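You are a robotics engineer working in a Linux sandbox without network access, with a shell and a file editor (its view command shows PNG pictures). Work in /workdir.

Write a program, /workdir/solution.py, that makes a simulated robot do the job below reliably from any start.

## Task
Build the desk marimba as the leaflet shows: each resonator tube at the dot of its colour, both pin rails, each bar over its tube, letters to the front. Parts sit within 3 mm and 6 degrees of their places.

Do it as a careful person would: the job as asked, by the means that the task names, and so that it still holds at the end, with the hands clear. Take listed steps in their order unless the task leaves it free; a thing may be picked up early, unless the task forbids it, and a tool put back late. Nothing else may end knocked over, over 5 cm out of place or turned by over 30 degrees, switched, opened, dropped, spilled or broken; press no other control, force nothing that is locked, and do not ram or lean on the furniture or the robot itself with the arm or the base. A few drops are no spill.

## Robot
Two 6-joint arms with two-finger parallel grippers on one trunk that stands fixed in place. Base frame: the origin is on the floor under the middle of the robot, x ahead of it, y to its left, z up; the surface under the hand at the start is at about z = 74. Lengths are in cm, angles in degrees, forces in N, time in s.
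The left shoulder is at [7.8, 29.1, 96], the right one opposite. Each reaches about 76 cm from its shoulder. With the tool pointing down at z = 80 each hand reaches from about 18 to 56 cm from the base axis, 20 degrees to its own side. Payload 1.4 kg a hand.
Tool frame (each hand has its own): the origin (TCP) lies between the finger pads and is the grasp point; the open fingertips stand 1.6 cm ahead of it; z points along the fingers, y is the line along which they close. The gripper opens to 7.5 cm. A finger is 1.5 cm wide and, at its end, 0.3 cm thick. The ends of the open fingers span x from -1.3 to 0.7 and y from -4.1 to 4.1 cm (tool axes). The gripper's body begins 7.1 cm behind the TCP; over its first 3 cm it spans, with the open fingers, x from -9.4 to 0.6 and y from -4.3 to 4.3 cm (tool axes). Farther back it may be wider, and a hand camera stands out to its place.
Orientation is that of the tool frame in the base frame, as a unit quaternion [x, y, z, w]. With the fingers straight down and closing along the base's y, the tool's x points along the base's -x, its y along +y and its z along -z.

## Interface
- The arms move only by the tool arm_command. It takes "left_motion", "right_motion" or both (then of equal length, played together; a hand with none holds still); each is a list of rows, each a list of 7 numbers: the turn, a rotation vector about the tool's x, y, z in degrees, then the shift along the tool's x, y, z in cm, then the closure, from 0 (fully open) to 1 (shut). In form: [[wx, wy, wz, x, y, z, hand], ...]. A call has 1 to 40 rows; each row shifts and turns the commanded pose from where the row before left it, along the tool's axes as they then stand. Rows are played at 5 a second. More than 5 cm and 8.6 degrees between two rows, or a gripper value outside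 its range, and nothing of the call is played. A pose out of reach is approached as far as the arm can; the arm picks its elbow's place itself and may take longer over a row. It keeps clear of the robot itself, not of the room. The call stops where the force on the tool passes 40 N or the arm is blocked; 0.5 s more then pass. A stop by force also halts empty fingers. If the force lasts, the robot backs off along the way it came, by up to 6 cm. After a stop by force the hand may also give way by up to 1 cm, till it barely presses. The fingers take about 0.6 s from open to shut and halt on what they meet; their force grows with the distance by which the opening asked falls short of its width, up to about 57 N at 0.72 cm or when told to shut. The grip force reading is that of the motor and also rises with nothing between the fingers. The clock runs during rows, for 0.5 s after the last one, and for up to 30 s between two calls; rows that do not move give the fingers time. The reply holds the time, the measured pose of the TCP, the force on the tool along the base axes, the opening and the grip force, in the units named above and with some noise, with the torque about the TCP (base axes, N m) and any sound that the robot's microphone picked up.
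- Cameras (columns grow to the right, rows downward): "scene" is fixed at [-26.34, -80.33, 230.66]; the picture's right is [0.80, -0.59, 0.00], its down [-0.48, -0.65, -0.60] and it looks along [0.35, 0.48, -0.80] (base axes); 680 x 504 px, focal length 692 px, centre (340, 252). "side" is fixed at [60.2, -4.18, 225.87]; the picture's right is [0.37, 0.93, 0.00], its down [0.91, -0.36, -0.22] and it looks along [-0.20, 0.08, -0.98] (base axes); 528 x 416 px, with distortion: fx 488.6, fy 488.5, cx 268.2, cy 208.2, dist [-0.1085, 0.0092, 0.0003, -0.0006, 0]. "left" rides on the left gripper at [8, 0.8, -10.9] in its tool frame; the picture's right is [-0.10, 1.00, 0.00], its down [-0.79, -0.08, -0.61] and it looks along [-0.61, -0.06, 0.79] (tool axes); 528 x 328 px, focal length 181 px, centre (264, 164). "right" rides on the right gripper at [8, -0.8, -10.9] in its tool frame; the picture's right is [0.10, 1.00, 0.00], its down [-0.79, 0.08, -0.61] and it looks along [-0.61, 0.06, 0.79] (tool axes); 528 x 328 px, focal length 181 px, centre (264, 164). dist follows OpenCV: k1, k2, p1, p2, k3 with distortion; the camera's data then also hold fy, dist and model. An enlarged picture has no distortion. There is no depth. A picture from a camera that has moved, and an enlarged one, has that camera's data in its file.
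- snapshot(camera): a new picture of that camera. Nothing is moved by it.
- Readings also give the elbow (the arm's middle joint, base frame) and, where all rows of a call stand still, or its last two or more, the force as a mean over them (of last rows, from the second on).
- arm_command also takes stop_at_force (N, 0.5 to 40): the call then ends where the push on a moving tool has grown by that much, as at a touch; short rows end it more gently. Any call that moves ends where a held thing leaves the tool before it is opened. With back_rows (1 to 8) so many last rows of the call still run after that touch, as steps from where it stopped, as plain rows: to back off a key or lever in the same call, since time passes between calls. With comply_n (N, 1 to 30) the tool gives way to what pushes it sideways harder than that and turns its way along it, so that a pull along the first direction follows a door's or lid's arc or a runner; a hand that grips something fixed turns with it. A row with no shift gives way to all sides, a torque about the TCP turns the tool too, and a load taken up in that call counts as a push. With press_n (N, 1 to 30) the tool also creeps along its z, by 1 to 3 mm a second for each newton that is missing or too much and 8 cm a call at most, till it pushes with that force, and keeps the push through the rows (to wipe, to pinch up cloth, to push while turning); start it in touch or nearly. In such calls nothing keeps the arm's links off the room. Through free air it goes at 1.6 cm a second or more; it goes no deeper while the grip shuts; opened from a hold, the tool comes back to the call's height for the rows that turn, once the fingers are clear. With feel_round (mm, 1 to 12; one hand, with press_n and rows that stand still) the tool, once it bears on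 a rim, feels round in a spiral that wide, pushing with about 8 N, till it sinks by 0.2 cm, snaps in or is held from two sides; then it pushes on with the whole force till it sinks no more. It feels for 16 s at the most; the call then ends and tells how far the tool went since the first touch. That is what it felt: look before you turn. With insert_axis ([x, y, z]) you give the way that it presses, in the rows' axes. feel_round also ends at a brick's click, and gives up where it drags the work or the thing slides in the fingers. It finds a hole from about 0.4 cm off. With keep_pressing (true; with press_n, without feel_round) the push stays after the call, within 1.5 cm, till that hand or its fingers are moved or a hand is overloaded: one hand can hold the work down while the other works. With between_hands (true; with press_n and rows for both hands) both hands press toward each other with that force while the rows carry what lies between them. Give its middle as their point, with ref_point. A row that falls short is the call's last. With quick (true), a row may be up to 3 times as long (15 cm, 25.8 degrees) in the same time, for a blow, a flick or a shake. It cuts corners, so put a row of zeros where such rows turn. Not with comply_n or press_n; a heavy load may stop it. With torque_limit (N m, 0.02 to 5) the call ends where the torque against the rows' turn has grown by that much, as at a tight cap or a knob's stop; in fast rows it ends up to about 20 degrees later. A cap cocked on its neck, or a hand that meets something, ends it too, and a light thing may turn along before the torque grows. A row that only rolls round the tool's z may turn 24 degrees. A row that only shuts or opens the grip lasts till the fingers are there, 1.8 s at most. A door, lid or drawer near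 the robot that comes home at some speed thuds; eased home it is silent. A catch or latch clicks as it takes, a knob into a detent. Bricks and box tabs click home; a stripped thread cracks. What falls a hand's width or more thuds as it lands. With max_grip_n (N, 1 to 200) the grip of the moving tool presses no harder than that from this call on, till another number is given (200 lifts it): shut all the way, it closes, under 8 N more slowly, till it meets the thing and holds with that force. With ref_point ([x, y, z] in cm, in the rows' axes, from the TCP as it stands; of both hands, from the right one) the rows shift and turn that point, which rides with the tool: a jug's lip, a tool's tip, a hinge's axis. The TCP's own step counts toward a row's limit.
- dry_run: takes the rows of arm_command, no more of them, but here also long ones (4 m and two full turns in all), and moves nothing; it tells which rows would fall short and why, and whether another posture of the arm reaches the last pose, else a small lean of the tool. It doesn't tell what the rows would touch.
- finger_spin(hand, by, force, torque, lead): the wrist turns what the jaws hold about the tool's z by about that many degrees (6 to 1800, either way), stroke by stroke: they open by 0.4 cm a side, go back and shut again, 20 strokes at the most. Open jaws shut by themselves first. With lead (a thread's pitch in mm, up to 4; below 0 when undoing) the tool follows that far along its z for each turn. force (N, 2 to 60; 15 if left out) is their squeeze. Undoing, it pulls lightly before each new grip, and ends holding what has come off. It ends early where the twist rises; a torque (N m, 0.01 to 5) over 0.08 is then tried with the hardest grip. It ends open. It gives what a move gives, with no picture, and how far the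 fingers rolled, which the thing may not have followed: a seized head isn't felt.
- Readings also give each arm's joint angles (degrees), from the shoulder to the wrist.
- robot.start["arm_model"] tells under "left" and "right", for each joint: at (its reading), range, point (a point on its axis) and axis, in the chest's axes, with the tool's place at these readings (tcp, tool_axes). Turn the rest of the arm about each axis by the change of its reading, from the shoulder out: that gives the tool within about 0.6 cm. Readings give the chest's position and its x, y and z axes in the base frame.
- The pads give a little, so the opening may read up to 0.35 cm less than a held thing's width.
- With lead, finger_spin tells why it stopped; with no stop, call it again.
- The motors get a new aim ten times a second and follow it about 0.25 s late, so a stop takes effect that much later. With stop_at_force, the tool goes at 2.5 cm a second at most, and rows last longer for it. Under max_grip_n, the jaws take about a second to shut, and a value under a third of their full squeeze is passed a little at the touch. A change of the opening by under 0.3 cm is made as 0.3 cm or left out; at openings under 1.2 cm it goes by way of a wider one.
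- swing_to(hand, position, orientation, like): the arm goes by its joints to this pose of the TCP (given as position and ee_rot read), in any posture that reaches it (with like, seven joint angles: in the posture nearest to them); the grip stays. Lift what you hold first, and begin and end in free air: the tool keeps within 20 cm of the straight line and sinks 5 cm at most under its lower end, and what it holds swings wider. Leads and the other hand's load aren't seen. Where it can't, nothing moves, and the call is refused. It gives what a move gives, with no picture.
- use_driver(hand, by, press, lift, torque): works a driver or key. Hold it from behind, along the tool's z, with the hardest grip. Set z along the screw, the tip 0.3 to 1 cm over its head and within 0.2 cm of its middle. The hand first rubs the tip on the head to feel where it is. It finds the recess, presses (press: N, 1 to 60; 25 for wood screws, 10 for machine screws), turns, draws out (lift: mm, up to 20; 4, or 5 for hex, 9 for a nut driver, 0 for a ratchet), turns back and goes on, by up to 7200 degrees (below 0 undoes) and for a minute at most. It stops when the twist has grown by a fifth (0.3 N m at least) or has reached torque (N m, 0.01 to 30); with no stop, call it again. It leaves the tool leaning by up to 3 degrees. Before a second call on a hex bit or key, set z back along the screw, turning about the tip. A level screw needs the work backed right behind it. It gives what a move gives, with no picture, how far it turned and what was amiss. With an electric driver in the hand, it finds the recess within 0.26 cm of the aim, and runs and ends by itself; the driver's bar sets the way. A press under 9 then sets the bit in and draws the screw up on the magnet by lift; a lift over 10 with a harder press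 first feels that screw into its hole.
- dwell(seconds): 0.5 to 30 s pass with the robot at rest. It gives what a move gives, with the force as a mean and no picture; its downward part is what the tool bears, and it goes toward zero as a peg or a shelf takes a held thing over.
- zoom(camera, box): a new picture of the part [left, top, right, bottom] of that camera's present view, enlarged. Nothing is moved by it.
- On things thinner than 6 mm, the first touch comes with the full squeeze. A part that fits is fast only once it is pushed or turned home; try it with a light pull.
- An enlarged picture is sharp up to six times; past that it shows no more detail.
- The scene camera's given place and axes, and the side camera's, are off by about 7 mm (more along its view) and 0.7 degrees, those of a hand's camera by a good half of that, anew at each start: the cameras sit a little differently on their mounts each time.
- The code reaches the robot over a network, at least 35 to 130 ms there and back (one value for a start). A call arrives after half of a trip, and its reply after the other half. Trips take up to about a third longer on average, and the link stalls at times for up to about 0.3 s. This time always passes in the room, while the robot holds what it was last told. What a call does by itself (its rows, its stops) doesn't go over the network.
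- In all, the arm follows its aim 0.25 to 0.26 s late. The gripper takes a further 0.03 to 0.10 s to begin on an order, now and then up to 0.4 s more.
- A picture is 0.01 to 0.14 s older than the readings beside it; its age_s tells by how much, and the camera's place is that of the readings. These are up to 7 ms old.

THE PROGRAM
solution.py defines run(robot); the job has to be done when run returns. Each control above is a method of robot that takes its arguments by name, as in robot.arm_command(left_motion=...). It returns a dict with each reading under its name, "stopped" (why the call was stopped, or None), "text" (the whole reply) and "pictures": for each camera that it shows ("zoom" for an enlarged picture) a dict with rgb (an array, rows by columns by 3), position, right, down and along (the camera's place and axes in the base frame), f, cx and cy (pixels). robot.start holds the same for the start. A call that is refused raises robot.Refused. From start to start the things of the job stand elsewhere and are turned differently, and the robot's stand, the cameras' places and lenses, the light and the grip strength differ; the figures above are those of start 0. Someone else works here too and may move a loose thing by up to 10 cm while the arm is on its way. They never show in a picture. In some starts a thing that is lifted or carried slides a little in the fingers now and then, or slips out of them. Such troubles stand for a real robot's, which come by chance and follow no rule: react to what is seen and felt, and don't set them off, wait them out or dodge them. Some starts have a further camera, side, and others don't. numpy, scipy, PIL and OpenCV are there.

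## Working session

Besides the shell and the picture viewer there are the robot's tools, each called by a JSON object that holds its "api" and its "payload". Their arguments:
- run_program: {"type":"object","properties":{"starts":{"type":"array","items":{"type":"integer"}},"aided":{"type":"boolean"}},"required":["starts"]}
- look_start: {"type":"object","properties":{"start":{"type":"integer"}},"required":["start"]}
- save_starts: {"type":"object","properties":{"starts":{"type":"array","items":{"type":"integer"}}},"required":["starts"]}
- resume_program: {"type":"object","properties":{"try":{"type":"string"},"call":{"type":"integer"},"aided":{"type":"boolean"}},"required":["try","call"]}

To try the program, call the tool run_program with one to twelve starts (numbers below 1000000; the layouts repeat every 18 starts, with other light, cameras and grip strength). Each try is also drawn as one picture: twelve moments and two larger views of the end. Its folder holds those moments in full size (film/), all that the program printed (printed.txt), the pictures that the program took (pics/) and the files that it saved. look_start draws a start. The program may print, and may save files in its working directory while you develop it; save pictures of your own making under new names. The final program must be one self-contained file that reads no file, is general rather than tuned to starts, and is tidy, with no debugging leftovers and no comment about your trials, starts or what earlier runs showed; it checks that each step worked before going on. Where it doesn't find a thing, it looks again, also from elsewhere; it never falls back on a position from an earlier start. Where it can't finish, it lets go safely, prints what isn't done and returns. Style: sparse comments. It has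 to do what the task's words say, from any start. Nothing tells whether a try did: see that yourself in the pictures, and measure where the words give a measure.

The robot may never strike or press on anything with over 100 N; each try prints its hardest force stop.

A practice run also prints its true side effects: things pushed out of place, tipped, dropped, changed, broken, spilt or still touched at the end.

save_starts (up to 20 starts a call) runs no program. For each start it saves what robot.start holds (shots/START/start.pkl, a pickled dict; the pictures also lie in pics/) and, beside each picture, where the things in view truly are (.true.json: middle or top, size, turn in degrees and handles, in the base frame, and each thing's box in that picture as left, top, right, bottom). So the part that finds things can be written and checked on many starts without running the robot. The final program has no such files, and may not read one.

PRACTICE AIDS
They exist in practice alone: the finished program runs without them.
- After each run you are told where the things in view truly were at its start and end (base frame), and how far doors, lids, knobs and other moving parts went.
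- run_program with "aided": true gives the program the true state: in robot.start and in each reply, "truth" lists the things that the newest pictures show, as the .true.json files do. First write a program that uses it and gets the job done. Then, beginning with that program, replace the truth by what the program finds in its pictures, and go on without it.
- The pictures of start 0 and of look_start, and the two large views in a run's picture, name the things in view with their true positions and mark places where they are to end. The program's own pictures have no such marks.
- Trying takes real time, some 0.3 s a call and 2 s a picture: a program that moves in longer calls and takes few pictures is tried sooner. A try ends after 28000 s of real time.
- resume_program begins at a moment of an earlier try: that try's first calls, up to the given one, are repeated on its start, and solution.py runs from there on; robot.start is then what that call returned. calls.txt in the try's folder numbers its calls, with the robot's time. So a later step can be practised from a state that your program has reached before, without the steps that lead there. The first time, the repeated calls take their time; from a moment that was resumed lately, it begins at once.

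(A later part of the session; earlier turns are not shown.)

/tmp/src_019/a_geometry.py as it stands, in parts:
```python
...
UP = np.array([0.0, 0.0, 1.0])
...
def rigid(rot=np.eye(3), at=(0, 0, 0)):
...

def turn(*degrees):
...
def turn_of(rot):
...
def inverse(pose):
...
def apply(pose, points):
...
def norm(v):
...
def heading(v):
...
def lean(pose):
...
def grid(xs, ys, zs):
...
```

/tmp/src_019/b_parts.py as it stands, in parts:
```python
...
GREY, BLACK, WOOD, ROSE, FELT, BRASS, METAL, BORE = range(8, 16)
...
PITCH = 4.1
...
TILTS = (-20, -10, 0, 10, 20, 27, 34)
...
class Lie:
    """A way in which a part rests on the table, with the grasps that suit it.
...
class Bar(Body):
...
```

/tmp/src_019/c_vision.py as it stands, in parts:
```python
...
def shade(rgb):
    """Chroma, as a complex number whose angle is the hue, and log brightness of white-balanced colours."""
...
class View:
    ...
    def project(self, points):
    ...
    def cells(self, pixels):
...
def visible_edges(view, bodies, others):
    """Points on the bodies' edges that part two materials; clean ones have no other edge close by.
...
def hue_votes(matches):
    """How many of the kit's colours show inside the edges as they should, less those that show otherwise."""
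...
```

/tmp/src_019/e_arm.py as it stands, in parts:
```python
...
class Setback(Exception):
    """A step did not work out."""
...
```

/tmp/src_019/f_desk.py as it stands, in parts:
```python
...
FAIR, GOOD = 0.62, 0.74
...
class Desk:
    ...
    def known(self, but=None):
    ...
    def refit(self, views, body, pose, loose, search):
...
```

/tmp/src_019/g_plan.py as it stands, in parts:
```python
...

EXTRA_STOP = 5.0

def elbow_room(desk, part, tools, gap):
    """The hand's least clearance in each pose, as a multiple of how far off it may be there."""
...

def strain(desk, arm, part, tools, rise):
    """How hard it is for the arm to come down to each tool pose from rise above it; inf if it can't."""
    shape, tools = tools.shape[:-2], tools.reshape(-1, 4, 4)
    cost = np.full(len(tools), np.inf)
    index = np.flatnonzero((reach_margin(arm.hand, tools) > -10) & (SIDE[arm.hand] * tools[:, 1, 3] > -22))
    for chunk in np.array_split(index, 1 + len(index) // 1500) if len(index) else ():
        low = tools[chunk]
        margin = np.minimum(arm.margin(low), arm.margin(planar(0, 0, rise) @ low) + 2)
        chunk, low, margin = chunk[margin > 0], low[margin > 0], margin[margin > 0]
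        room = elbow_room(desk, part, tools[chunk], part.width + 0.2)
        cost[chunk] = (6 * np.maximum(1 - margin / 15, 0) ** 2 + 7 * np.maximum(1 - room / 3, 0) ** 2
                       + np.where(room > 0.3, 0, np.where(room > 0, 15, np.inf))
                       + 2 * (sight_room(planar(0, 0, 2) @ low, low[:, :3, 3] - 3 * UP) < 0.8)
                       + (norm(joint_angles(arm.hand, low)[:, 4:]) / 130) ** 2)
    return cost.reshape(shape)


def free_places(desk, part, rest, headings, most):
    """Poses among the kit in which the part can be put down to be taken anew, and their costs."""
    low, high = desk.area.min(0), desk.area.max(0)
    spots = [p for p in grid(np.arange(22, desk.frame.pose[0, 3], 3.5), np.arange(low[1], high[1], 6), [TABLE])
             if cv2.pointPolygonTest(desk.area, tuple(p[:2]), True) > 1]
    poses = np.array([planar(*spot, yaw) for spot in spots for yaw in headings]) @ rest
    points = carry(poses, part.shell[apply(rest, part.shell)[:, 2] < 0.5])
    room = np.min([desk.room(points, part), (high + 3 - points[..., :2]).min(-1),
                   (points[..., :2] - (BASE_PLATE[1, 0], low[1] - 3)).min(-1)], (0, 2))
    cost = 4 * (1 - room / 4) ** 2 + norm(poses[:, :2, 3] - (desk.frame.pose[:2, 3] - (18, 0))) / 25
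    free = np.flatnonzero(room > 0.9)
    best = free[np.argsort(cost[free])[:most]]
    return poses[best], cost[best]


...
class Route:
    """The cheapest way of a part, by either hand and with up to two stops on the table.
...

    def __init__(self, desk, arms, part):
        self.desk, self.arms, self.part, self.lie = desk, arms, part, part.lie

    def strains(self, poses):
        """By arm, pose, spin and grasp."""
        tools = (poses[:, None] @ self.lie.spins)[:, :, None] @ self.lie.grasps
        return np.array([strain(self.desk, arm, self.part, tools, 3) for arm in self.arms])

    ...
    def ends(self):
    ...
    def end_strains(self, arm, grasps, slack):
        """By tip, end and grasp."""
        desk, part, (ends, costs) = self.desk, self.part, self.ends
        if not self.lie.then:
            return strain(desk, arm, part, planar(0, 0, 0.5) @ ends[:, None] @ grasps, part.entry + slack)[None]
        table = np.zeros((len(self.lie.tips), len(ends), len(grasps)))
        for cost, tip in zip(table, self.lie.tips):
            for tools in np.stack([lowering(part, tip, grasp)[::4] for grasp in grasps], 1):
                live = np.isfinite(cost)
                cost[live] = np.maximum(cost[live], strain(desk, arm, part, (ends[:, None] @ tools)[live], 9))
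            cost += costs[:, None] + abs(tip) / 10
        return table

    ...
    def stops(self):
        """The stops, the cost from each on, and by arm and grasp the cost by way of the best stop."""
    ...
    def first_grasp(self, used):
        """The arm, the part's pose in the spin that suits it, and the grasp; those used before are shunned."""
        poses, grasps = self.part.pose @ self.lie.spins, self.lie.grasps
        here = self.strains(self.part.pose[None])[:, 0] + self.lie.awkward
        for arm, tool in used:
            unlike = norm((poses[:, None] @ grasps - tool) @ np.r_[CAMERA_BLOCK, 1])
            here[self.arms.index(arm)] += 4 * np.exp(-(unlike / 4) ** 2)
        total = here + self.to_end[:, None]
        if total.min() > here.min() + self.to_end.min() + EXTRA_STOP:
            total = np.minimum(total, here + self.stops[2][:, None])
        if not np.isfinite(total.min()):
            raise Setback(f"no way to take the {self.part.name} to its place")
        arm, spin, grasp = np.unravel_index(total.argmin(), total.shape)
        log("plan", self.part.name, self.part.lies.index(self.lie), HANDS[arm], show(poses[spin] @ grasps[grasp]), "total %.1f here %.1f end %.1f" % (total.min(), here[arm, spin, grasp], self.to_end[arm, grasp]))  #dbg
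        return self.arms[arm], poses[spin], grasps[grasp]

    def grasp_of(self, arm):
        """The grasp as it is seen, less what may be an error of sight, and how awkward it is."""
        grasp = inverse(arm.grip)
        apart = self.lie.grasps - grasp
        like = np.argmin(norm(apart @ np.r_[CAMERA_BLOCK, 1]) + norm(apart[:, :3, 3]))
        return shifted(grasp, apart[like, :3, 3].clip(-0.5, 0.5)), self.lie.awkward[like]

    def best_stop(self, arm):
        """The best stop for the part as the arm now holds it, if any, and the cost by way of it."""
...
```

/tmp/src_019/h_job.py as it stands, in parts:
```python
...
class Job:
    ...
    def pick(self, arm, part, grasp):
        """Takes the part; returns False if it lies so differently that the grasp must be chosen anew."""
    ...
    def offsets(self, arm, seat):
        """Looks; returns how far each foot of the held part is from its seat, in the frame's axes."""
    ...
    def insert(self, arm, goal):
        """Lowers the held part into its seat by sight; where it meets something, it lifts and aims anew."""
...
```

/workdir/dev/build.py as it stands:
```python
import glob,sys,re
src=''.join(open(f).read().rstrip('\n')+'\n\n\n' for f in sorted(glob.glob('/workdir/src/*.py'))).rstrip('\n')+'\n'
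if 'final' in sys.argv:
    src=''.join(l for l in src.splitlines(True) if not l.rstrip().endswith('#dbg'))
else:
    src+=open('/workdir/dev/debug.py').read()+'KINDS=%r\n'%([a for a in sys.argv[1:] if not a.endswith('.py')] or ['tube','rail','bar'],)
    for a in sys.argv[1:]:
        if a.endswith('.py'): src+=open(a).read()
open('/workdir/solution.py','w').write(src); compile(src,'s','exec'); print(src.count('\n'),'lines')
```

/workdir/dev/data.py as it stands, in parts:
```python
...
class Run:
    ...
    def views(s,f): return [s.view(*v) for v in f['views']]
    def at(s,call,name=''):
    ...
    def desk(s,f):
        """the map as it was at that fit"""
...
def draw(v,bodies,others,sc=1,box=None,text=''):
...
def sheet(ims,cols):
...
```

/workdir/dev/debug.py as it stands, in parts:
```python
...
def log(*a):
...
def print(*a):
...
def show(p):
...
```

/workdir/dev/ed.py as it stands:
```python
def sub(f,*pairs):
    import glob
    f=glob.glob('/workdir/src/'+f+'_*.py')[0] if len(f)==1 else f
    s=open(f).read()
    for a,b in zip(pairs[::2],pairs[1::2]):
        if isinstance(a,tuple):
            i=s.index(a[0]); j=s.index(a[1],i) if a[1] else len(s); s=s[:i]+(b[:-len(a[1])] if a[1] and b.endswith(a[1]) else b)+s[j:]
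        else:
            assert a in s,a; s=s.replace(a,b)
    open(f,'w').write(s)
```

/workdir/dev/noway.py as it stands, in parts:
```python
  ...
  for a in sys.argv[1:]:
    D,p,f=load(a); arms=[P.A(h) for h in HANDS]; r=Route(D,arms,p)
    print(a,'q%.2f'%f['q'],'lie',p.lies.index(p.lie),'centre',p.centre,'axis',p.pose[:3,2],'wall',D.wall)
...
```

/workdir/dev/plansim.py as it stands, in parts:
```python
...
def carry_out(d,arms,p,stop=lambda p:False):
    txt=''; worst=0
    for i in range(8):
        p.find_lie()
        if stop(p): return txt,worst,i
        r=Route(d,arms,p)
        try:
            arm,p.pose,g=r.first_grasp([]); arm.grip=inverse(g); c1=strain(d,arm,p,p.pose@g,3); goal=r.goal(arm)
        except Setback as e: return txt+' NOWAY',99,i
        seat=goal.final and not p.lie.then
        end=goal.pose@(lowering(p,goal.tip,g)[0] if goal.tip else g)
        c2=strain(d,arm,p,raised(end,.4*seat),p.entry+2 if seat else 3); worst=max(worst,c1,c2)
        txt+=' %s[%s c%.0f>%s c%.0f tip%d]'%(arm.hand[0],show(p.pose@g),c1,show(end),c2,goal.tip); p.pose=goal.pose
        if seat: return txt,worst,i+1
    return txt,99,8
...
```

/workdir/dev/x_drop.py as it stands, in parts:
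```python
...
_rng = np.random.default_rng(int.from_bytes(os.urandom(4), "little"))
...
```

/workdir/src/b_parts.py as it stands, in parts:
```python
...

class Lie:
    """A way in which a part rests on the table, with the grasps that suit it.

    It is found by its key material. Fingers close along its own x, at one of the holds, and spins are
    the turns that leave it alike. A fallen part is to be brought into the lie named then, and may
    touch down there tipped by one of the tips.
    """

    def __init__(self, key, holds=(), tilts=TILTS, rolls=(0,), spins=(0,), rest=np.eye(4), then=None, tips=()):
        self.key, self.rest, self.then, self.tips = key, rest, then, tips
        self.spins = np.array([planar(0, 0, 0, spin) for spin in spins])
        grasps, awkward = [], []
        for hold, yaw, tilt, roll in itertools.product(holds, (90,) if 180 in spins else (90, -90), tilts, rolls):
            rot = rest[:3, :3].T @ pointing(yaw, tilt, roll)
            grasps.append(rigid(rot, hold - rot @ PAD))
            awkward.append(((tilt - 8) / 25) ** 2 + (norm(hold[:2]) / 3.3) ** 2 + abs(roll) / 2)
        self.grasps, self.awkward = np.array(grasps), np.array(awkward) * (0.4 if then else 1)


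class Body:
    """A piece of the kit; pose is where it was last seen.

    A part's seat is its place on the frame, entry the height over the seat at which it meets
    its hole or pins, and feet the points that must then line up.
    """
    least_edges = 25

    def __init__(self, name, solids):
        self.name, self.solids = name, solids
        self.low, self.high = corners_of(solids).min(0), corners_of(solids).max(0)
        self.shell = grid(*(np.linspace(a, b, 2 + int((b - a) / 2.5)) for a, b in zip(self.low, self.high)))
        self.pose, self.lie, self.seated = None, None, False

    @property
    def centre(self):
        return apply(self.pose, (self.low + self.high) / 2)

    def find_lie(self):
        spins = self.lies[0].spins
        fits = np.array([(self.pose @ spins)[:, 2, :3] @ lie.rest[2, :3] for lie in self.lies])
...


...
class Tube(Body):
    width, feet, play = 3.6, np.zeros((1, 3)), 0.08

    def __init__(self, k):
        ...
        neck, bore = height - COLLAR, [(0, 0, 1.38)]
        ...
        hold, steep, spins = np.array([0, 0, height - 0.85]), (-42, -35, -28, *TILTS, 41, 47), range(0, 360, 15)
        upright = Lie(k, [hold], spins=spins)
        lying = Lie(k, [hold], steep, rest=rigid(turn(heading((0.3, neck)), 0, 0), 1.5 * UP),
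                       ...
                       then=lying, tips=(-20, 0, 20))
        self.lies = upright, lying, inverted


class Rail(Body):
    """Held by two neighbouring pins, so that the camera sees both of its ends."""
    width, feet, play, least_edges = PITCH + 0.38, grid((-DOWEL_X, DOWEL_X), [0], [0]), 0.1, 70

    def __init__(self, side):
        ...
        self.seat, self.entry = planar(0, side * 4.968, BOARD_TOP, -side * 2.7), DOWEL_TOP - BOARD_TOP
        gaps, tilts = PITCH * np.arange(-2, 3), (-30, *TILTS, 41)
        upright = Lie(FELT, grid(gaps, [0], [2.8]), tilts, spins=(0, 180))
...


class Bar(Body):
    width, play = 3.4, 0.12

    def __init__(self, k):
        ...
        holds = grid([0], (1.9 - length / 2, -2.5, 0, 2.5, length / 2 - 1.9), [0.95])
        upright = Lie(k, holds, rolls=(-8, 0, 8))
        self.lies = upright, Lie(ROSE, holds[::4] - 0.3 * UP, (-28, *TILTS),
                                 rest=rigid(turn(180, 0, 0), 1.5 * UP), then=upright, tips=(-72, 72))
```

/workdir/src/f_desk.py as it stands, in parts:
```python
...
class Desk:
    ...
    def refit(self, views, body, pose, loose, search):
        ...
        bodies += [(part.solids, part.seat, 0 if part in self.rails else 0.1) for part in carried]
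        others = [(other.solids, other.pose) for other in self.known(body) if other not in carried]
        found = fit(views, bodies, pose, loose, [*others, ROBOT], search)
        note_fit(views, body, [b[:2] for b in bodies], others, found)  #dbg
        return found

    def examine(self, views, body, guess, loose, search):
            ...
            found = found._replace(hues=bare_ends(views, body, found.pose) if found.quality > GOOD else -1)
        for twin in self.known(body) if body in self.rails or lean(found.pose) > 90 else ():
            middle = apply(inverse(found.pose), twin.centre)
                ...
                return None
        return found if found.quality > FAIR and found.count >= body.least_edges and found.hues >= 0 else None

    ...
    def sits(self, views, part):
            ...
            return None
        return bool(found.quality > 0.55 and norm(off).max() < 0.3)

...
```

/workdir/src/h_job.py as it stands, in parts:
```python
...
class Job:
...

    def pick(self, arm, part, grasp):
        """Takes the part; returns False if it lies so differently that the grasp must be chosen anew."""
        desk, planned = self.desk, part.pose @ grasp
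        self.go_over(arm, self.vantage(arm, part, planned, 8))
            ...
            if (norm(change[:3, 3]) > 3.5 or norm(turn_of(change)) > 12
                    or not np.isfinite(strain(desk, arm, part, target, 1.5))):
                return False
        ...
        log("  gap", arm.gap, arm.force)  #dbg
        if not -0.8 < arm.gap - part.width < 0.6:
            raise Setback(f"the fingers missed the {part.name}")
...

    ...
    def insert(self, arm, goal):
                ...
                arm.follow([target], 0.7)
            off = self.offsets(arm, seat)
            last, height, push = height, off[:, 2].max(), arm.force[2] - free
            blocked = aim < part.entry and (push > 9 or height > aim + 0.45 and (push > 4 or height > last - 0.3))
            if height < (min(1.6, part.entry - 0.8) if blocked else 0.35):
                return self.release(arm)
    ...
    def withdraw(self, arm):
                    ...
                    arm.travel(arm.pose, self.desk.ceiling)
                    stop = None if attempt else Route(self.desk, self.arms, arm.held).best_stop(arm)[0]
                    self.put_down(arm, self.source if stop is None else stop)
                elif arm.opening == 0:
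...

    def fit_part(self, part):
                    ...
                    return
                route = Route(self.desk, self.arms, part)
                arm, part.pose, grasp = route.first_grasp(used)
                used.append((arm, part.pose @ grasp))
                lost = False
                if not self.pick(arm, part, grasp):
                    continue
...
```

```bash
cd /workdir; cat > /tmp/t.py <<'E'
exec(open('/workdir/dev/data.py').read())
R=Run('19_32'); ims=[]; seen=set()
for f in R.F:
    if f['name'] in('pink bar','purple bar') and f['q']>.62 and f['pose'][1,3]>20 and f['pose'][2,3]<77 and (f['call'],f['name']) not in seen and (f['call']<60 or f['call']>600):
        seen.add((f['call'],f['name'])); D,b=R.desk(f); V=R.views(f); oth=[(o.solids,o.pose) for o in D.known(b)]
        M=[(v,S.visible_edges(v,[(b.solids,f['pose'])],oth)) for v in V]; M=[m for m in M if len(m[1].points)]
        ch=np.zeros(16,complex); n=0
        for v,e in M: np.add.at(ch,e.inner,S.shade(v.rgb[v.cells(v.project(e.points)-2*e.normals)])[0]); n+=(e.inner<8).sum()
        c=ch[:8].sum(); print(f['call'],f['name'],S.show(f['pose']),'q%.2f/%d'%(f['q'],f['n']),'votes',S.hue_votes(M),'hue %.0f sum %.2f n %d'%(np.degrees(np.angle(c)),abs(c),n))
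        if f['name']=='pink bar' and len(ims)<4: v=max(M,key=lambda m:len(m[1].points))[0]; ims.append(draw(v,[(b.solids,f['pose'])],oth,box=300,text=str(f['call'])))
sheet(ims,4)
E
python3 /tmp/t.py
```

```text
28 purple bar (51.4 31.3 73.6 y-100 t-1 r1) q0.82/155 votes 1 hue -125 sum 3.99 n 31
28 pink bar (51.4 31.3 73.9 y-100 t0 r1) q0.67/130 votes -1 hue -108 sum 2.96 n 32
54 purple bar (50.2 32.4 73.7 y-99 t-1 r0) q0.93/60 votes 1 hue -123 sum 2.25 n 12
56 purple bar (50.0 32.1 74.2 y-99 t-0 r-1) q0.99/87 votes 1 hue -123 sum 4.30 n 22
58 purple bar (50.0 32.0 74.1 y-100 t-1 r-0) q0.91/80 votes 1 hue -123 sum 2.11 n 11
610 pink bar (51.6 31.7 73.9 y-100 t0 r1) q0.85/126 votes 1 hue -84 sum 1.16 n 11
610 purple bar (51.2 31.8 73.9 y-100 t-0 r0) q0.97/231 votes 1 hue -124 sum 8.51 n 49
612 purple bar (51.7 32.4 73.8 y-98 t-1 r1) q0.72/57 votes 0 hue 0 sum 0.00 n 0
612 pink bar (51.5 32.2 74.0 y-99 t0 r3) q0.77/92 votes 0 hue 0 sum 0.00 n 0
616 pink bar (50.9 32.2 74.8 y-99 t-1 r2) q0.87/216 votes -1 hue -122 sum 8.48 n 49
616 purple bar (51.5 32.0 74.0 y-99 t-0 r1) q0.97/154 votes 1 hue -124 sum 8.24 n 47
618 purple bar (51.5 32.1 73.8 y-100 t-0 r0) q1.00/61 votes 0 hue 0 sum 0.00 n 0
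618 pink bar (50.8 32.4 73.8 y-97 t-0 r0) q0.62/30 votes 0 hue 0 sum 0.00 n 0
620 purple bar (51.4 32.1 73.8 y-100 t-0 r0) q1.00/39 votes 0 hue 0 sum 0.00 n 0
620 pink bar (51.6 32.1 73.8 y-99 t-0 r1) q1.00/43 votes 1 hue -63 sum 2.47 n 26
622 purple bar (51.4 32.3 73.8 y-99 t-0 r-1) q1.00/71 votes 0 hue 0 sum 0.00 n 0
622 pink bar (51.7 32.2 73.9 y-99 t-0 r1) q1.00/68 votes 0 hue 0 sum 0.00 n 0
626 purple bar (51.4 32.2 76.5 y-100 t-0 r-1) q0.99/125 votes 1 hue -123 sum 5.38 n 26
```

View /tmp/a.png

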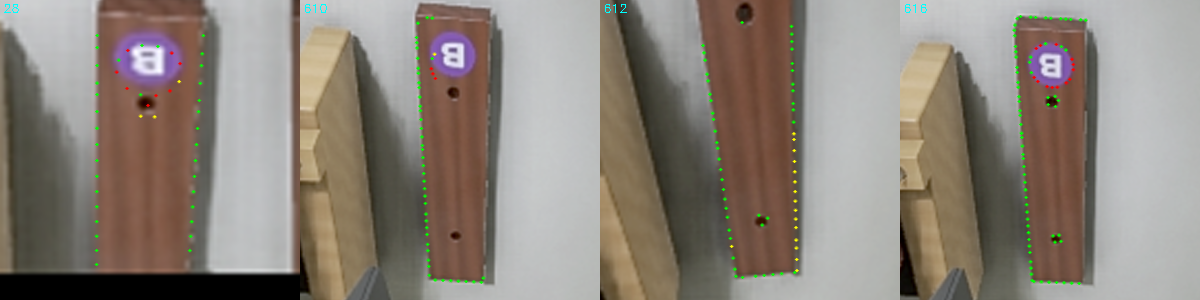

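```bash
cd /workdir; cat runs/01[89]_start*/log.txt | grep ' sits ' | awk '{split($6,a,"/"); k=$5" hues="$7" "(a[1]>0.55?"ok":"low")" "(a[2]<25?"few":""); n[k]++} END{for(k in n) print k, n[k]}' | sort; cat > /tmp/t.py <<'E'
exec(open('/workdir/dev/data.py').read())
import re,collections
N=collections.Counter()
for d in sorted(glob.glob('/workdir/runs/019_start*')):
    R=Run('19_'+d.split('start')[1]); L=open(d+'/log.txt').read().splitlines()
    for i,l in enumerate(L):
        if ' gap ' in l:
            nx=[m for m in L[i+1:i+4] if ' grip ' in m]
            if not nx: continue
            c=int(nx[0].split()[0]); f=[f for f in R.F if f['call']==c][0]
            if 'rail' in f['name']: continue
            D,b=R.desk(f); V=R.views(f); oth=[(o.solids,o.pose) for o in D.known(b)]
            M=[(v,S.visible_edges(v,[(b.solids,f['pose'])],oth)) for v in V]
            N[f['name'].split()[1],int(S.hue_votes(M))]+=1
print(N)
E
python3 /tmp/t.py
```

```text
bar hues=0 ok  4
bar hues=1 low  1
bar hues=1 ok  394
rail hues=0 ok  93
tube hues=0 ok  1
tube hues=1 ok  402
Counter({('bar', 1): 126, ('tube', 1): 112, ('tube', -1): 1, ('bar', 0): 1})
```

```bash
cd /workdir; cat > /tmp/e.py <<'E'
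import sys; sys.path.insert(0,'/workdir/dev')
from ed import sub
sub('b',('class Lie:','        self.spins = '),'''class Lie:
    """A way in which a part rests on the table, with the grasps that suit it.

    It is found by its key material. The fingers close on its width at one of the holds, and spins are
    the turns that leave it alike. A fallen part is to be brought into the lie named then, and may
    touch down there tipped by one of the tips. Makeshifts only serve to get it out of a tight spot.
    """

    def __init__(self, key, width=0, holds=(), tilts=TILTS, yaws=(90, -90), rolls=(0,), spins=(0,),
                 rest=np.eye(4), then=None, tips=(0,)):
        self.key, self.width, self.rest, self.then, self.tips, self.makeshifts = key, width, rest, then, tips, []
''',
'(90,) if 180 in spins else (90, -90), tilts','yaws[:1] if 180 in spins else yaws, tilts',
'self.pose, self.lie, self.seated = None, None, False','self.pose, self.lie, self.width, self.seated = None, None, None, False',
'''    its hole or pins, and feet the points that must then line up.
''','''    its hole or pins, feet the points that must then line up, and width what the fingers are to span.
''',
'width, feet, play = 3.6, np.zeros((1, 3)), 0.08','feet, play = np.zeros((1, 3)), 0.08',
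('        upright = Lie(k, [hold], spins=spins)','        self.lies = upright, lying, inverted'),'''        upright = Lie(k, 3.6, [hold], spins=spins)
        lying = Lie(k, 3.6, [hold], steep, rest=rigid(turn(heading((0.3, neck)), 0, 0), 1.5 * UP),
                    then=upright, tips=(-8, 0, 8))
        across = Lie(k, 3.5, [hold + (0, 0.3, 0), 0.8 * UP], rest=lying.rest, then=lying)
        along = Lie(k, height + 0.2, [height / 2 * UP + (0, 0.4, 0)], yaws=(0, 180), rest=lying.rest, then=lying)
        lying.makeshifts = [lie for lie in (across, along) if lie.width < 7]
        inverted = Lie(k, 3.6, [hold - 0.3 * UP], steep, spins=spins, rest=rigid(turn(180, 0, 0), height * UP),
                       then=lying, tips=(-20, 0, 20))
''',
'width, feet, play, least_edges = PITCH + 0.38, grid(','feet, play, least_edges = grid(',
('        gaps, tilts = PITCH','class Bar(Body)'),'''        span, gaps, tilts = PITCH + 0.38, PITCH * np.arange(-2, 3), (-30, *TILTS, 41)
        upright = Lie(FELT, span, grid(gaps, [0], [2.8]), tilts, spins=(0, 180))
        self.lies = upright, Lie(WOOD, span, grid(gaps, [0.2], [3.45]), tilts,
                                 rest=rigid(turn(90, 0, 0), 0.77 * UP), then=upright, tips=(0, 18))


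''',
'width, play = 3.4, 0.12','play = 0.12',
'Lie(k, holds, rolls','Lie(k, 3.4, holds, rolls','Lie(ROSE, holds[::4]','Lie(ROSE, 3.4, holds[::4]',
'''    def find_lie(self):''','''    def coincides(self, pose, other):
        """Whether another piece of its kind is on the map where this one would be in that pose."""
        middle = apply(inverse(pose), other.centre)
        return type(other) is type(self) and norm(middle - np.clip(middle, self.low, self.high)) < 0.4

    def find_lie(self):''')
sub('f','''        others = [(other.solids, other.pose) for other in self.known(body) if other not in carried]
''','''        others = [(other.solids, other.pose) for other in self.known(body)
                  if other not in carried and not body.coincides(pose, other)]
''',
('        for twin in self.known(body) if body in self.rails','        return found if found.quality > FAIR'),'''        if found.quality > FAIR and any(body.coincides(found.pose, other) for other in self.known(body)):
            if body in self.rails or lean(found.pose) > 90:
                return None
            found = self.refit(views, body, found.pose, loose, 0.4)
''',
'found.quality > 0.55 and norm(off).max() < 0.3','found.quality > 0.55 and found.hues >= 0 and norm(off).max() < 0.3')
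sub('g','EXTRA_STOP = 5.0','EXTRA_STOP, MAKESHIFT = 5.0, 14.0',
'''    def __init__(self, desk, arms, part):
        self.desk, self.arms, self.part, self.lie = desk, arms, part, part.lie''','''    def __init__(self, desk, arms, part, lie):
        self.desk, self.arms, self.part, self.lie = desk, arms, part, lie''',
'''        """The arm, the part's pose in the spin that suits it, and the grasp; those used before are shunned."""
''','''        """The cost, the arm, the part's pose in the spin that suits it, and the grasp; used ones are shunned."""
        self.part.width = self.lie.width
''',
'''        if not np.isfinite(total.min()):
            raise Setback(f"no way to take the {self.part.name} to its place")
''','',
('        log("plan", self.part.name','    def grasp_of'),'''        return total.min(), self.arms[arm], poses[spin], grasps[grasp]

''')
open('/workdir/src/g_plan.py','a').write('''

def plan(desk, arms, part, used):
    """The part's best route, and the arm, pose and grasp that it begins with."""
    routes = [Route(desk, arms, part, lie) for lie in (part.lie, *part.lie.makeshifts)]
    starts = {route: route.first_grasp(used) for route in routes}
    route = min(routes, key=lambda route: starts[route][0] + MAKESHIFT * (route is not routes[0]))
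    cost, arm, pose, grasp = starts[route]
    if not np.isfinite(cost):
        raise Setback(f"no way to take the {part.name} to its place")
    part.width = route.lie.width
    log("plan", part.name, part.lies.index(part.lie), arm.hand, show(pose @ grasp), "makeshift", routes.index(route), "totals", np.array([s[0] for s in starts.values()]))  #dbg
    return route, arm, pose, grasp
''')
sub('h','''                route = Route(self.desk, self.arms, part)
                arm, part.pose, grasp = route.first_grasp(used)
''','''                route, arm, part.pose, grasp = plan(self.desk, self.arms, part, used)
''','''                    stop = None if attempt else Route(self.desk, self.arms, arm.held).best_stop(arm)[0]
''','''                    route = Route(self.desk, self.arms, arm.held, arm.held.lie)
                    stop = None if attempt else route.best_stop(arm)[0]
''',
'if not -0.8 < arm.gap','if not -0.9 < arm.gap',
'''            off = self.offsets(arm, seat)
            last, height, push = height, off[:, 2].max(), arm.force[2] - free
            blocked = aim < part.entry and (push > 9 or height > aim + 0.45 and (push > 4 or height > last - 0.3))
''','''            grip, off = arm.grip, self.offsets(arm, seat)
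            last, height, push = height, off[:, 2].max(), arm.force[2] - free
            lagging = height > aim + 0.45 and (push > 4 or height > last - 0.3)
            blocked = aim < part.entry and (push > 9 or lagging or norm(turn_of(inverse(grip) @ arm.grip)) > 3.5)
''')
sub('/workdir/dev/plansim.py','        r=Route(d,arms,p)\n','','arm,p.pose,g=r.first_grasp([])','r,arm,p.pose,g=plan(d,arms,p,[])',"txt+=' %s[","txt+=('' if r.lie is p.lie else ' M%d'%p.lie.makeshifts.index(r.lie))+' %s[")
sub('/workdir/dev/noway.py','r=Route(D,arms,p)','r=Route(D,arms,p,p.lie); p.width=p.lie.width')
open('/workdir/dev/noway.py','a').write("    print(P.carry_out(D,arms,p))\n")
E
python3 /tmp/e.py; python3 dev/build.py; time python3 dev/noway.py "19_30:405:orange tube" "18_34:176:green tube" "15_0:254:teal tube"; cat dev/x_drop.py
```

```text
1705 lines
19_30:405:orange tube q0.94 lie 1 centre [ 35.48 -29.16  74.99] axis [0.96 0.29 0.04] wall 59.3
   near [('red bar', array([ 46., -32.,  75.])), ('teal bar', array([ 51., -24.,  75.]))]
   here inf to_end 1.4 reachable 11 room [0. 0. 0. 0.]
(' M0 r[(33.0 -29.9 76.0 y17 t9 r-0) c0>(32.9 -0.6 76.6 y45 t10 r0) c0 tip0] r[(36.4 2.8 76.9 y45 t10 r0) c0>(32.5 4.4 76.9 y90 t10 r0) c0 tip0] l[(32.5 5.2 76.7 y-90 t34 r0) c1>(32.9 -6.3 80.3 y60 t-53 r0) c1 tip0] l[(32.3 -6.7 80.7 y-60 t20 r-0) c0>(50.0 8.8 82.9 y-60 t20 r-0) c2 tip0]', array(1.71), 4)
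18_34:176:green tube q0.96 lie 1 centre [ 30.67 -24.05  75.5 ] axis [0.83 0.55 0.11] wall 76.1
   near [('pink tube', array([ 29., -21.,  76.])), ('green bar', array([ 43., -32.,  75.])), ('pink bar', array([ 42., -24.,  75.]))]
   here inf to_end 2.2 reachable 11 room [0. 0. 0. 0.]
(' M1 r[(30.6 -24.1 77.0 y124 t1 r-2) c1>(31.5 -5.1 77.2 y75 t-0 r0) c0 tip0] r[(33.8 -5.7 76.8 y-15 t-28 r0) c5>(32.4 1.4 79.4 y75 t50 r-0) c0 tip8] l[(32.4 1.7 79.5 y-45 t10 r0) c0>(42.8 18.7 83.1 y-53 t10 r-0) c1 tip0]', array(4.88), 3)
15_0:254:teal tube q0.87 lie 1 centre [26.4  57.86 75.18] axis [0.67 0.74 0.07] wall 70.1
   near []
   here 0.3 to_end 2.8 reachable 9 room [2.07 2.35 2.35 2.35]
(' l[(27.2 58.6 76.3 y48 t18 r7) c0>(32.5 3.8 76.9 y-90 t20 r0) c0 tip0] r[(32.5 2.7 76.7 y90 t41 r0) c1>(29.0 -28.0 78.5 y90 t-44 r-0) c1 tip0] r[(28.8 -29.2 78.7 y60 t27 r0) c1>(43.8 11.2 83.0 y54 t27 r0) c3 tip0]', array(3.11), 3)
import os
_rng = np.random.default_rng(int.from_bytes(os.urandom(4), "little"))
DROPS = set()
_travel, _cmd = Arm.travel, None
class Dropper:
    def __init__(s, robot): s.r = robot; s.armed = False
    def __getattr__(s, n): return getattr(s.r, n)
    def arm_command(s, **k):
        if s.armed:
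            key = next(a for a in k if a.endswith("motion")); rows = k[key]
            i = int(_rng.uniform() ** 1.3 * max(len(rows) - 2, 1))
            for r in rows[i:i + 2]: r[6] = 1 - (s.armed.width + 0.9) / 7.5
            rows += [[0, 0, 0, 0, 0, 0, 1]] * min(4, 40 - len(rows))
            log("!! DROP", s.armed.name, i, len(rows)); s.armed = False
        return s.r.arm_command(**k)
def _t(self, target, level):
    if self.held in DROPS and norm((target - self.pose)[:3, 3]) > 3:
        DROPS.discard(self.held); self.robot.armed = self.held
    return _travel(self, target, level)
Arm.travel = _t
_job = Job.__init__
def _ji(self, robot):
    _job(self, Dropper(robot)); d = self.desk
    DROPS.update([*_rng.choice(d.tubes, NDROP[0], replace=False), *_rng.choice(d.rails, NDROP[1], replace=False), *_rng.choice(d.bars, NDROP[2], replace=False)])
Job.__init__ = _ji
NDROP = (2, 1, 2)
GO_ON = True
real	0m49.297s
user	0m49.956s
sys	0m1.082s
```

```bash
cd /workdir; cat > /tmp/e.py <<'E'
import sys,re,textwrap; sys.path.insert(0,'/workdir/dev')
from ed import sub
s=open('/workdir/src/g_plan.py').read()
i,j=s.index('def strain('),s.index('def free_places')
body=s[i:j].rstrip()+'\n\n'
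body=body.replace('def strain(desk, arm, part, tools, rise)','def strain(self, arm, tools, rise)').replace('elbow_room(desk, part, tools[chunk], part.width + 0.2)','elbow_room(self.desk, self.part, low, self.lie.width + 0.2)')
s=s[:i]+s[j:]
s=s.replace('    def strains(self',textwrap.indent(body,'    ')+'    def strains(self')
s=s.replace('strain(self.desk, arm, self.part, ','self.strain(arm, ').replace('strain(desk, arm, part, ','self.strain(arm, ')
open('/workdir/src/g_plan.py','w').write(s)
sub('g','EXTRA_STOP, MAKESHIFT = 5.0, 14.0','EXTRA_STOP = 5.0','        self.part.width = self.lie.width\n','',
'desk, part, (ends, costs) = self.desk, self.part, self.ends','part, (ends, costs) = self.part, self.ends',
'''    route = min(routes, key=lambda route: starts[route][0] + MAKESHIFT * (route is not routes[0]))
''','''    detour = EXTRA_STOP + routes[0].stops[1].min(initial=99) if part.lie.makeshifts else 0
    route = min(routes, key=lambda route: starts[route][0] + detour * (route is not routes[0]))
''')
sub('h','def pick(self, arm, part, grasp):','def pick(self, arm, route, grasp):','desk, planned = self.desk, part.pose @ grasp','part, planned = route.part, route.part.pose @ grasp',
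'strain(desk, arm, part, target, 1.5)','route.strain(arm, target, 1.5)','self.pick(arm, part, grasp)','self.pick(arm, route, grasp)')
sub('/workdir/dev/plansim.py','strain(d,arm,p,','r.strain(arm,')
E
python3 /tmp/e.py; python3 dev/build.py; (python3 dev/plansim.py fall tube 6 0 7 12 | cut -c1-260 > /tmp/o1 &  python3 dev/plansim.py fall tube 6 2 5 16 | cut -c1-260 > /tmp/o2; wait); cat /tmp/o1 /tmp/o2 | sed -E 's/\([^)]*\)//g'
```

```text
1704 lines
0 red tube 2 n 2 worst 2 3s  l[ c2> c1 tip20] l[ c1> c1 tip8] 
0 yellow tube 1 n 2 worst 1 9s  l[ c0> c0 tip0] l[ c1> c1 tip0] 
0 yellow tube 2 n 3 worst 5 11s  l[ c5> c1 tip20] l[ c1> c1 tip0] l[ c1> c1 tip0] 
0 teal tube 2 n 2 worst 1 7s  l[ c1> c0 tip20] l[ c1> c1 tip8] 
0 blue tube 2 n 3 worst 1 14s  r[ c1> c1 tip20] r[ c1> c0 tip0] r[ c1> c1 tip8] 
0 purple tube 1 n 2 worst 1 13s  l[ c0> c1 tip0] r[ c0> c0 tip8] 
7 teal tube 2 n 3 worst 5 10s  l[ c5> c0 tip20] l[ c0> c0 tip0] l[ c1> c0 tip8] 
7 blue tube 2 n 4 worst 1 11s  r[ c0> c0 tip0] r[ c1> c0 tip20] r[ c0> c0 tip0] r[ c1> c0 tip0] 
7 blue tube 1 n 8 worst 99 36s  M1 r[ c7> c0 tip0] M1 r[ c0> c0 tip0] M1 r[ c0> c0 tip0] M1 r[ c0> 
7 purple tube 1 n 1 worst 0 5s  l[ c0> c0 tip8] 
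7 pink tube 1 n 1 worst 0 5s  r[ c0> c0 tip8] 
7 pink tube 2 n 4 worst 1 13s  r[ c0> c0 tip0] r[ c1> c0 tip20] r[ c1> c0 tip0] r[ c1> c0 tip8] 
12 red tube 1 n 1 worst 1 3s  l[ c1> c0 tip8] 
12 orange tube 1 n 2 worst 1 7s  r[ c0> c0 tip0] r[ c1> c0 tip0] 
12 yellow tube 2 n 2 worst 1 5s  l[ c1> c1 tip20] r[ c1> c0 tip8] 
12 teal tube 2 n 3 worst 1 11s  l[ c1> c1 tip20] r[ c0> c1 tip0] r[ c0> c0 tip8] 
12 pink tube 2 n 3 worst 1 14s  r[ c1> c0 tip20] r[ c1> c0 tip0] r[ c1> c0 tip8] 
12 pink tube 1 n 1 worst 0 7s  r[ c0> c0 tip0] 
2 red tube 2 n 2 worst 2 5s  l[ c1> c0 tip20] l[ c2> c0 tip8] 
2 yellow tube 1 n 1 worst 1 6s  l[ c0> c1 tip8] 
2 yellow tube 2 n 2 worst 1 7s  r[ c0> c0 tip20] r[ c1> c1 tip8] 
2 green tube 2 n 2 worst 1 8s  r[ c0> c0 tip20] r[ c1> c1 tip8] 
2 purple tube 1 n 1 worst 0 9s  l[ c0> c0 tip8] 
2 purple tube 1 n 1 worst 1 9s  r[ c0> c1 tip8] 
5 red tube 2 n 2 worst 2 1s  l[ c1> c2 tip20] r[ c1> c1 tip8] 
5 green tube 1 n 2 worst 1 5s  r[ c1> c1 tip0] l[ c1> c1 tip8] 
5 teal tube 1 n 1 worst 1 3s  l[ c1> c0 tip0] 
5 blue tube 1 n 1 worst 0 4s  l[ c0> c0 tip8] 
5 purple tube 2 n 3 worst 1 9s  l[ c1> c0 tip20] l[ c0> c0 tip0] l[ c1> c1 tip8] 
5 purple tube 1 n 2 worst 0 9s  l[ c0> c0 tip0] l[ c0> c0 tip8] 
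16 red tube 2 n 2 worst 1 3s  l[ c1> c0 tip20] l[ c1> c1 tip8] 
16 green tube 1 n 1 worst 0 6s  r[ c0> c0 tip8] 
16 teal tube 1 n 1 worst 0 6s  l[ c0> c0 tip8] 
16 teal tube 1 n 1 worst 1 6s  l[ c1> c0 tip0] 
16 purple tube 1 n 1 worst 1 7s  l[ c1> c1 tip0] 
16 purple tube 2 n 2 worst 5 8s  l[ c1> c0 tip20] l[ c5> c1 tip0] 
```

```bash
cd /workdir; cat > /tmp/e.py <<'E'
import sys,re,textwrap; sys.path.insert(0,'/workdir/dev')
from ed import sub
sub('g','''    It ends in the part's seat or, if the part has fallen over, where it is righted.
''','''    It ends in the part's seat or, if the part has fallen over, where it is righted.
    A makeshift's way ends at a stop of the main route.
''','''part, lie):
        self.desk, self.arms, self.part, self.lie = desk, arms, part, lie''','''part, lie, main=None):
        self.desk, self.arms, self.part, self.lie, self.main = desk, arms, part, lie, main''',
'''    def ends(self):
''','''    def ends(self):
        if self.main:
            return self.main.stops[0], self.main.stops[1] + EXTRA_STOP
''',
('    routes = [Route(','    cost, arm, pose, grasp ='),'''    main = Route(desk, arms, part, part.lie)
    routes = [main, *(Route(desk, arms, part, lie, main) for lie in part.lie.makeshifts)]
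    starts = {route: route.first_grasp(used) for route in routes}
    route = min(routes, key=lambda route: starts[route][0])
''')
E
python3 /tmp/e.py; python3 dev/build.py; (python3 dev/plansim.py fall tube 6 7 9 | cut -c1-260 > /tmp/o1 &  python3 dev/noway.py "19_30:405:orange tube" "18_34:176:green tube" | grep '^(' | cut -c2- > /tmp/o2; wait); cat /tmp/o1 /tmp/o2 | sed -E 's/\([^)]*\)//g'
```

```text
1707 lines
7 teal tube 2 n 3 worst 5 7s  l[ c5> c0 tip20] l[ c0> c0 tip0] l[ c1> c0 tip8] 
7 blue tube 2 n 4 worst 1 9s  r[ c0> c0 tip0] r[ c1> c0 tip20] r[ c0> c0 tip0] r[ c1> c0 tip0] 
7 blue tube 1 n 2 worst 7 7s  M1 r[ c7> c0 tip0] r[ c1> c0 tip8] 
7 purple tube 1 n 1 worst 0 3s  l[ c0> c0 tip8] 
7 pink tube 1 n 1 worst 0 3s  r[ c0> c0 tip8] 
7 pink tube 2 n 4 worst 1 10s  r[ c0> c0 tip0] r[ c1> c0 tip20] r[ c1> c0 tip0] r[ c1> c0 tip8] 
9 red tube 2 n 4 worst 1 6s  l[ c0> c1 tip0] r[ c0> c0 tip20] r[ c0> c1 tip0] r[ c1> c1 tip0] 
9 yellow tube 2 n 3 worst 2 7s  r[ c2> c0 tip20] r[ c0> c0 tip0] r[ c1> c1 tip0] 
9 green tube 2 n 3 worst 1 7s  r[ c0> c0 tip20] r[ c0> c0 tip0] r[ c1> c1 tip0] 
9 teal tube 1 n 1 worst 6 4s  l[ c6> c0 tip8] 
9 purple tube 1 n 1 worst 0 4s  r[ c0> c0 tip8] 
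9 pink tube 2 n 3 worst 2 7s  r[ c0> c0 tip0] r[ c0> c0 tip20] r[ c2> c0 tip8] 
' M0 r[ c0> c0 tip0] l[ c1> c1 tip0] l[ c0> c2 tip0]', array, 3)
' M1 r[ c1> c0 tip0] l[ c0> c0 tip8] l[ c1> c0 tip0]', array, 3)
```

```bash
cd /workdir; cat > dev/x_make.py <<'E'
NDROP = (4, 0, 0); MAX_CALLS = 1000
_FORCE = {}
_fg = Route.first_grasp
def _f(self, used):
    r = _fg(self, used); lie = self.part.lie
    if lie.makeshifts:
        want = _FORCE.setdefault(self.part, [None, None, *lie.makeshifts][_rng.integers(2 + len(lie.makeshifts))])
        if self.lie is lie.makeshifts[-1]: _FORCE[self.part] = None
        if want and self.lie is not want: return (r[0] + 50, *r[1:])
    return r
Route.first_grasp = _f
GO_ON = False
E
python3 dev/build.py tube dev/x_drop.py dev/x_make.py; rm -rf /tmp/src_020; cp -r src /tmp/src_020
```

```text
1746 lines
```

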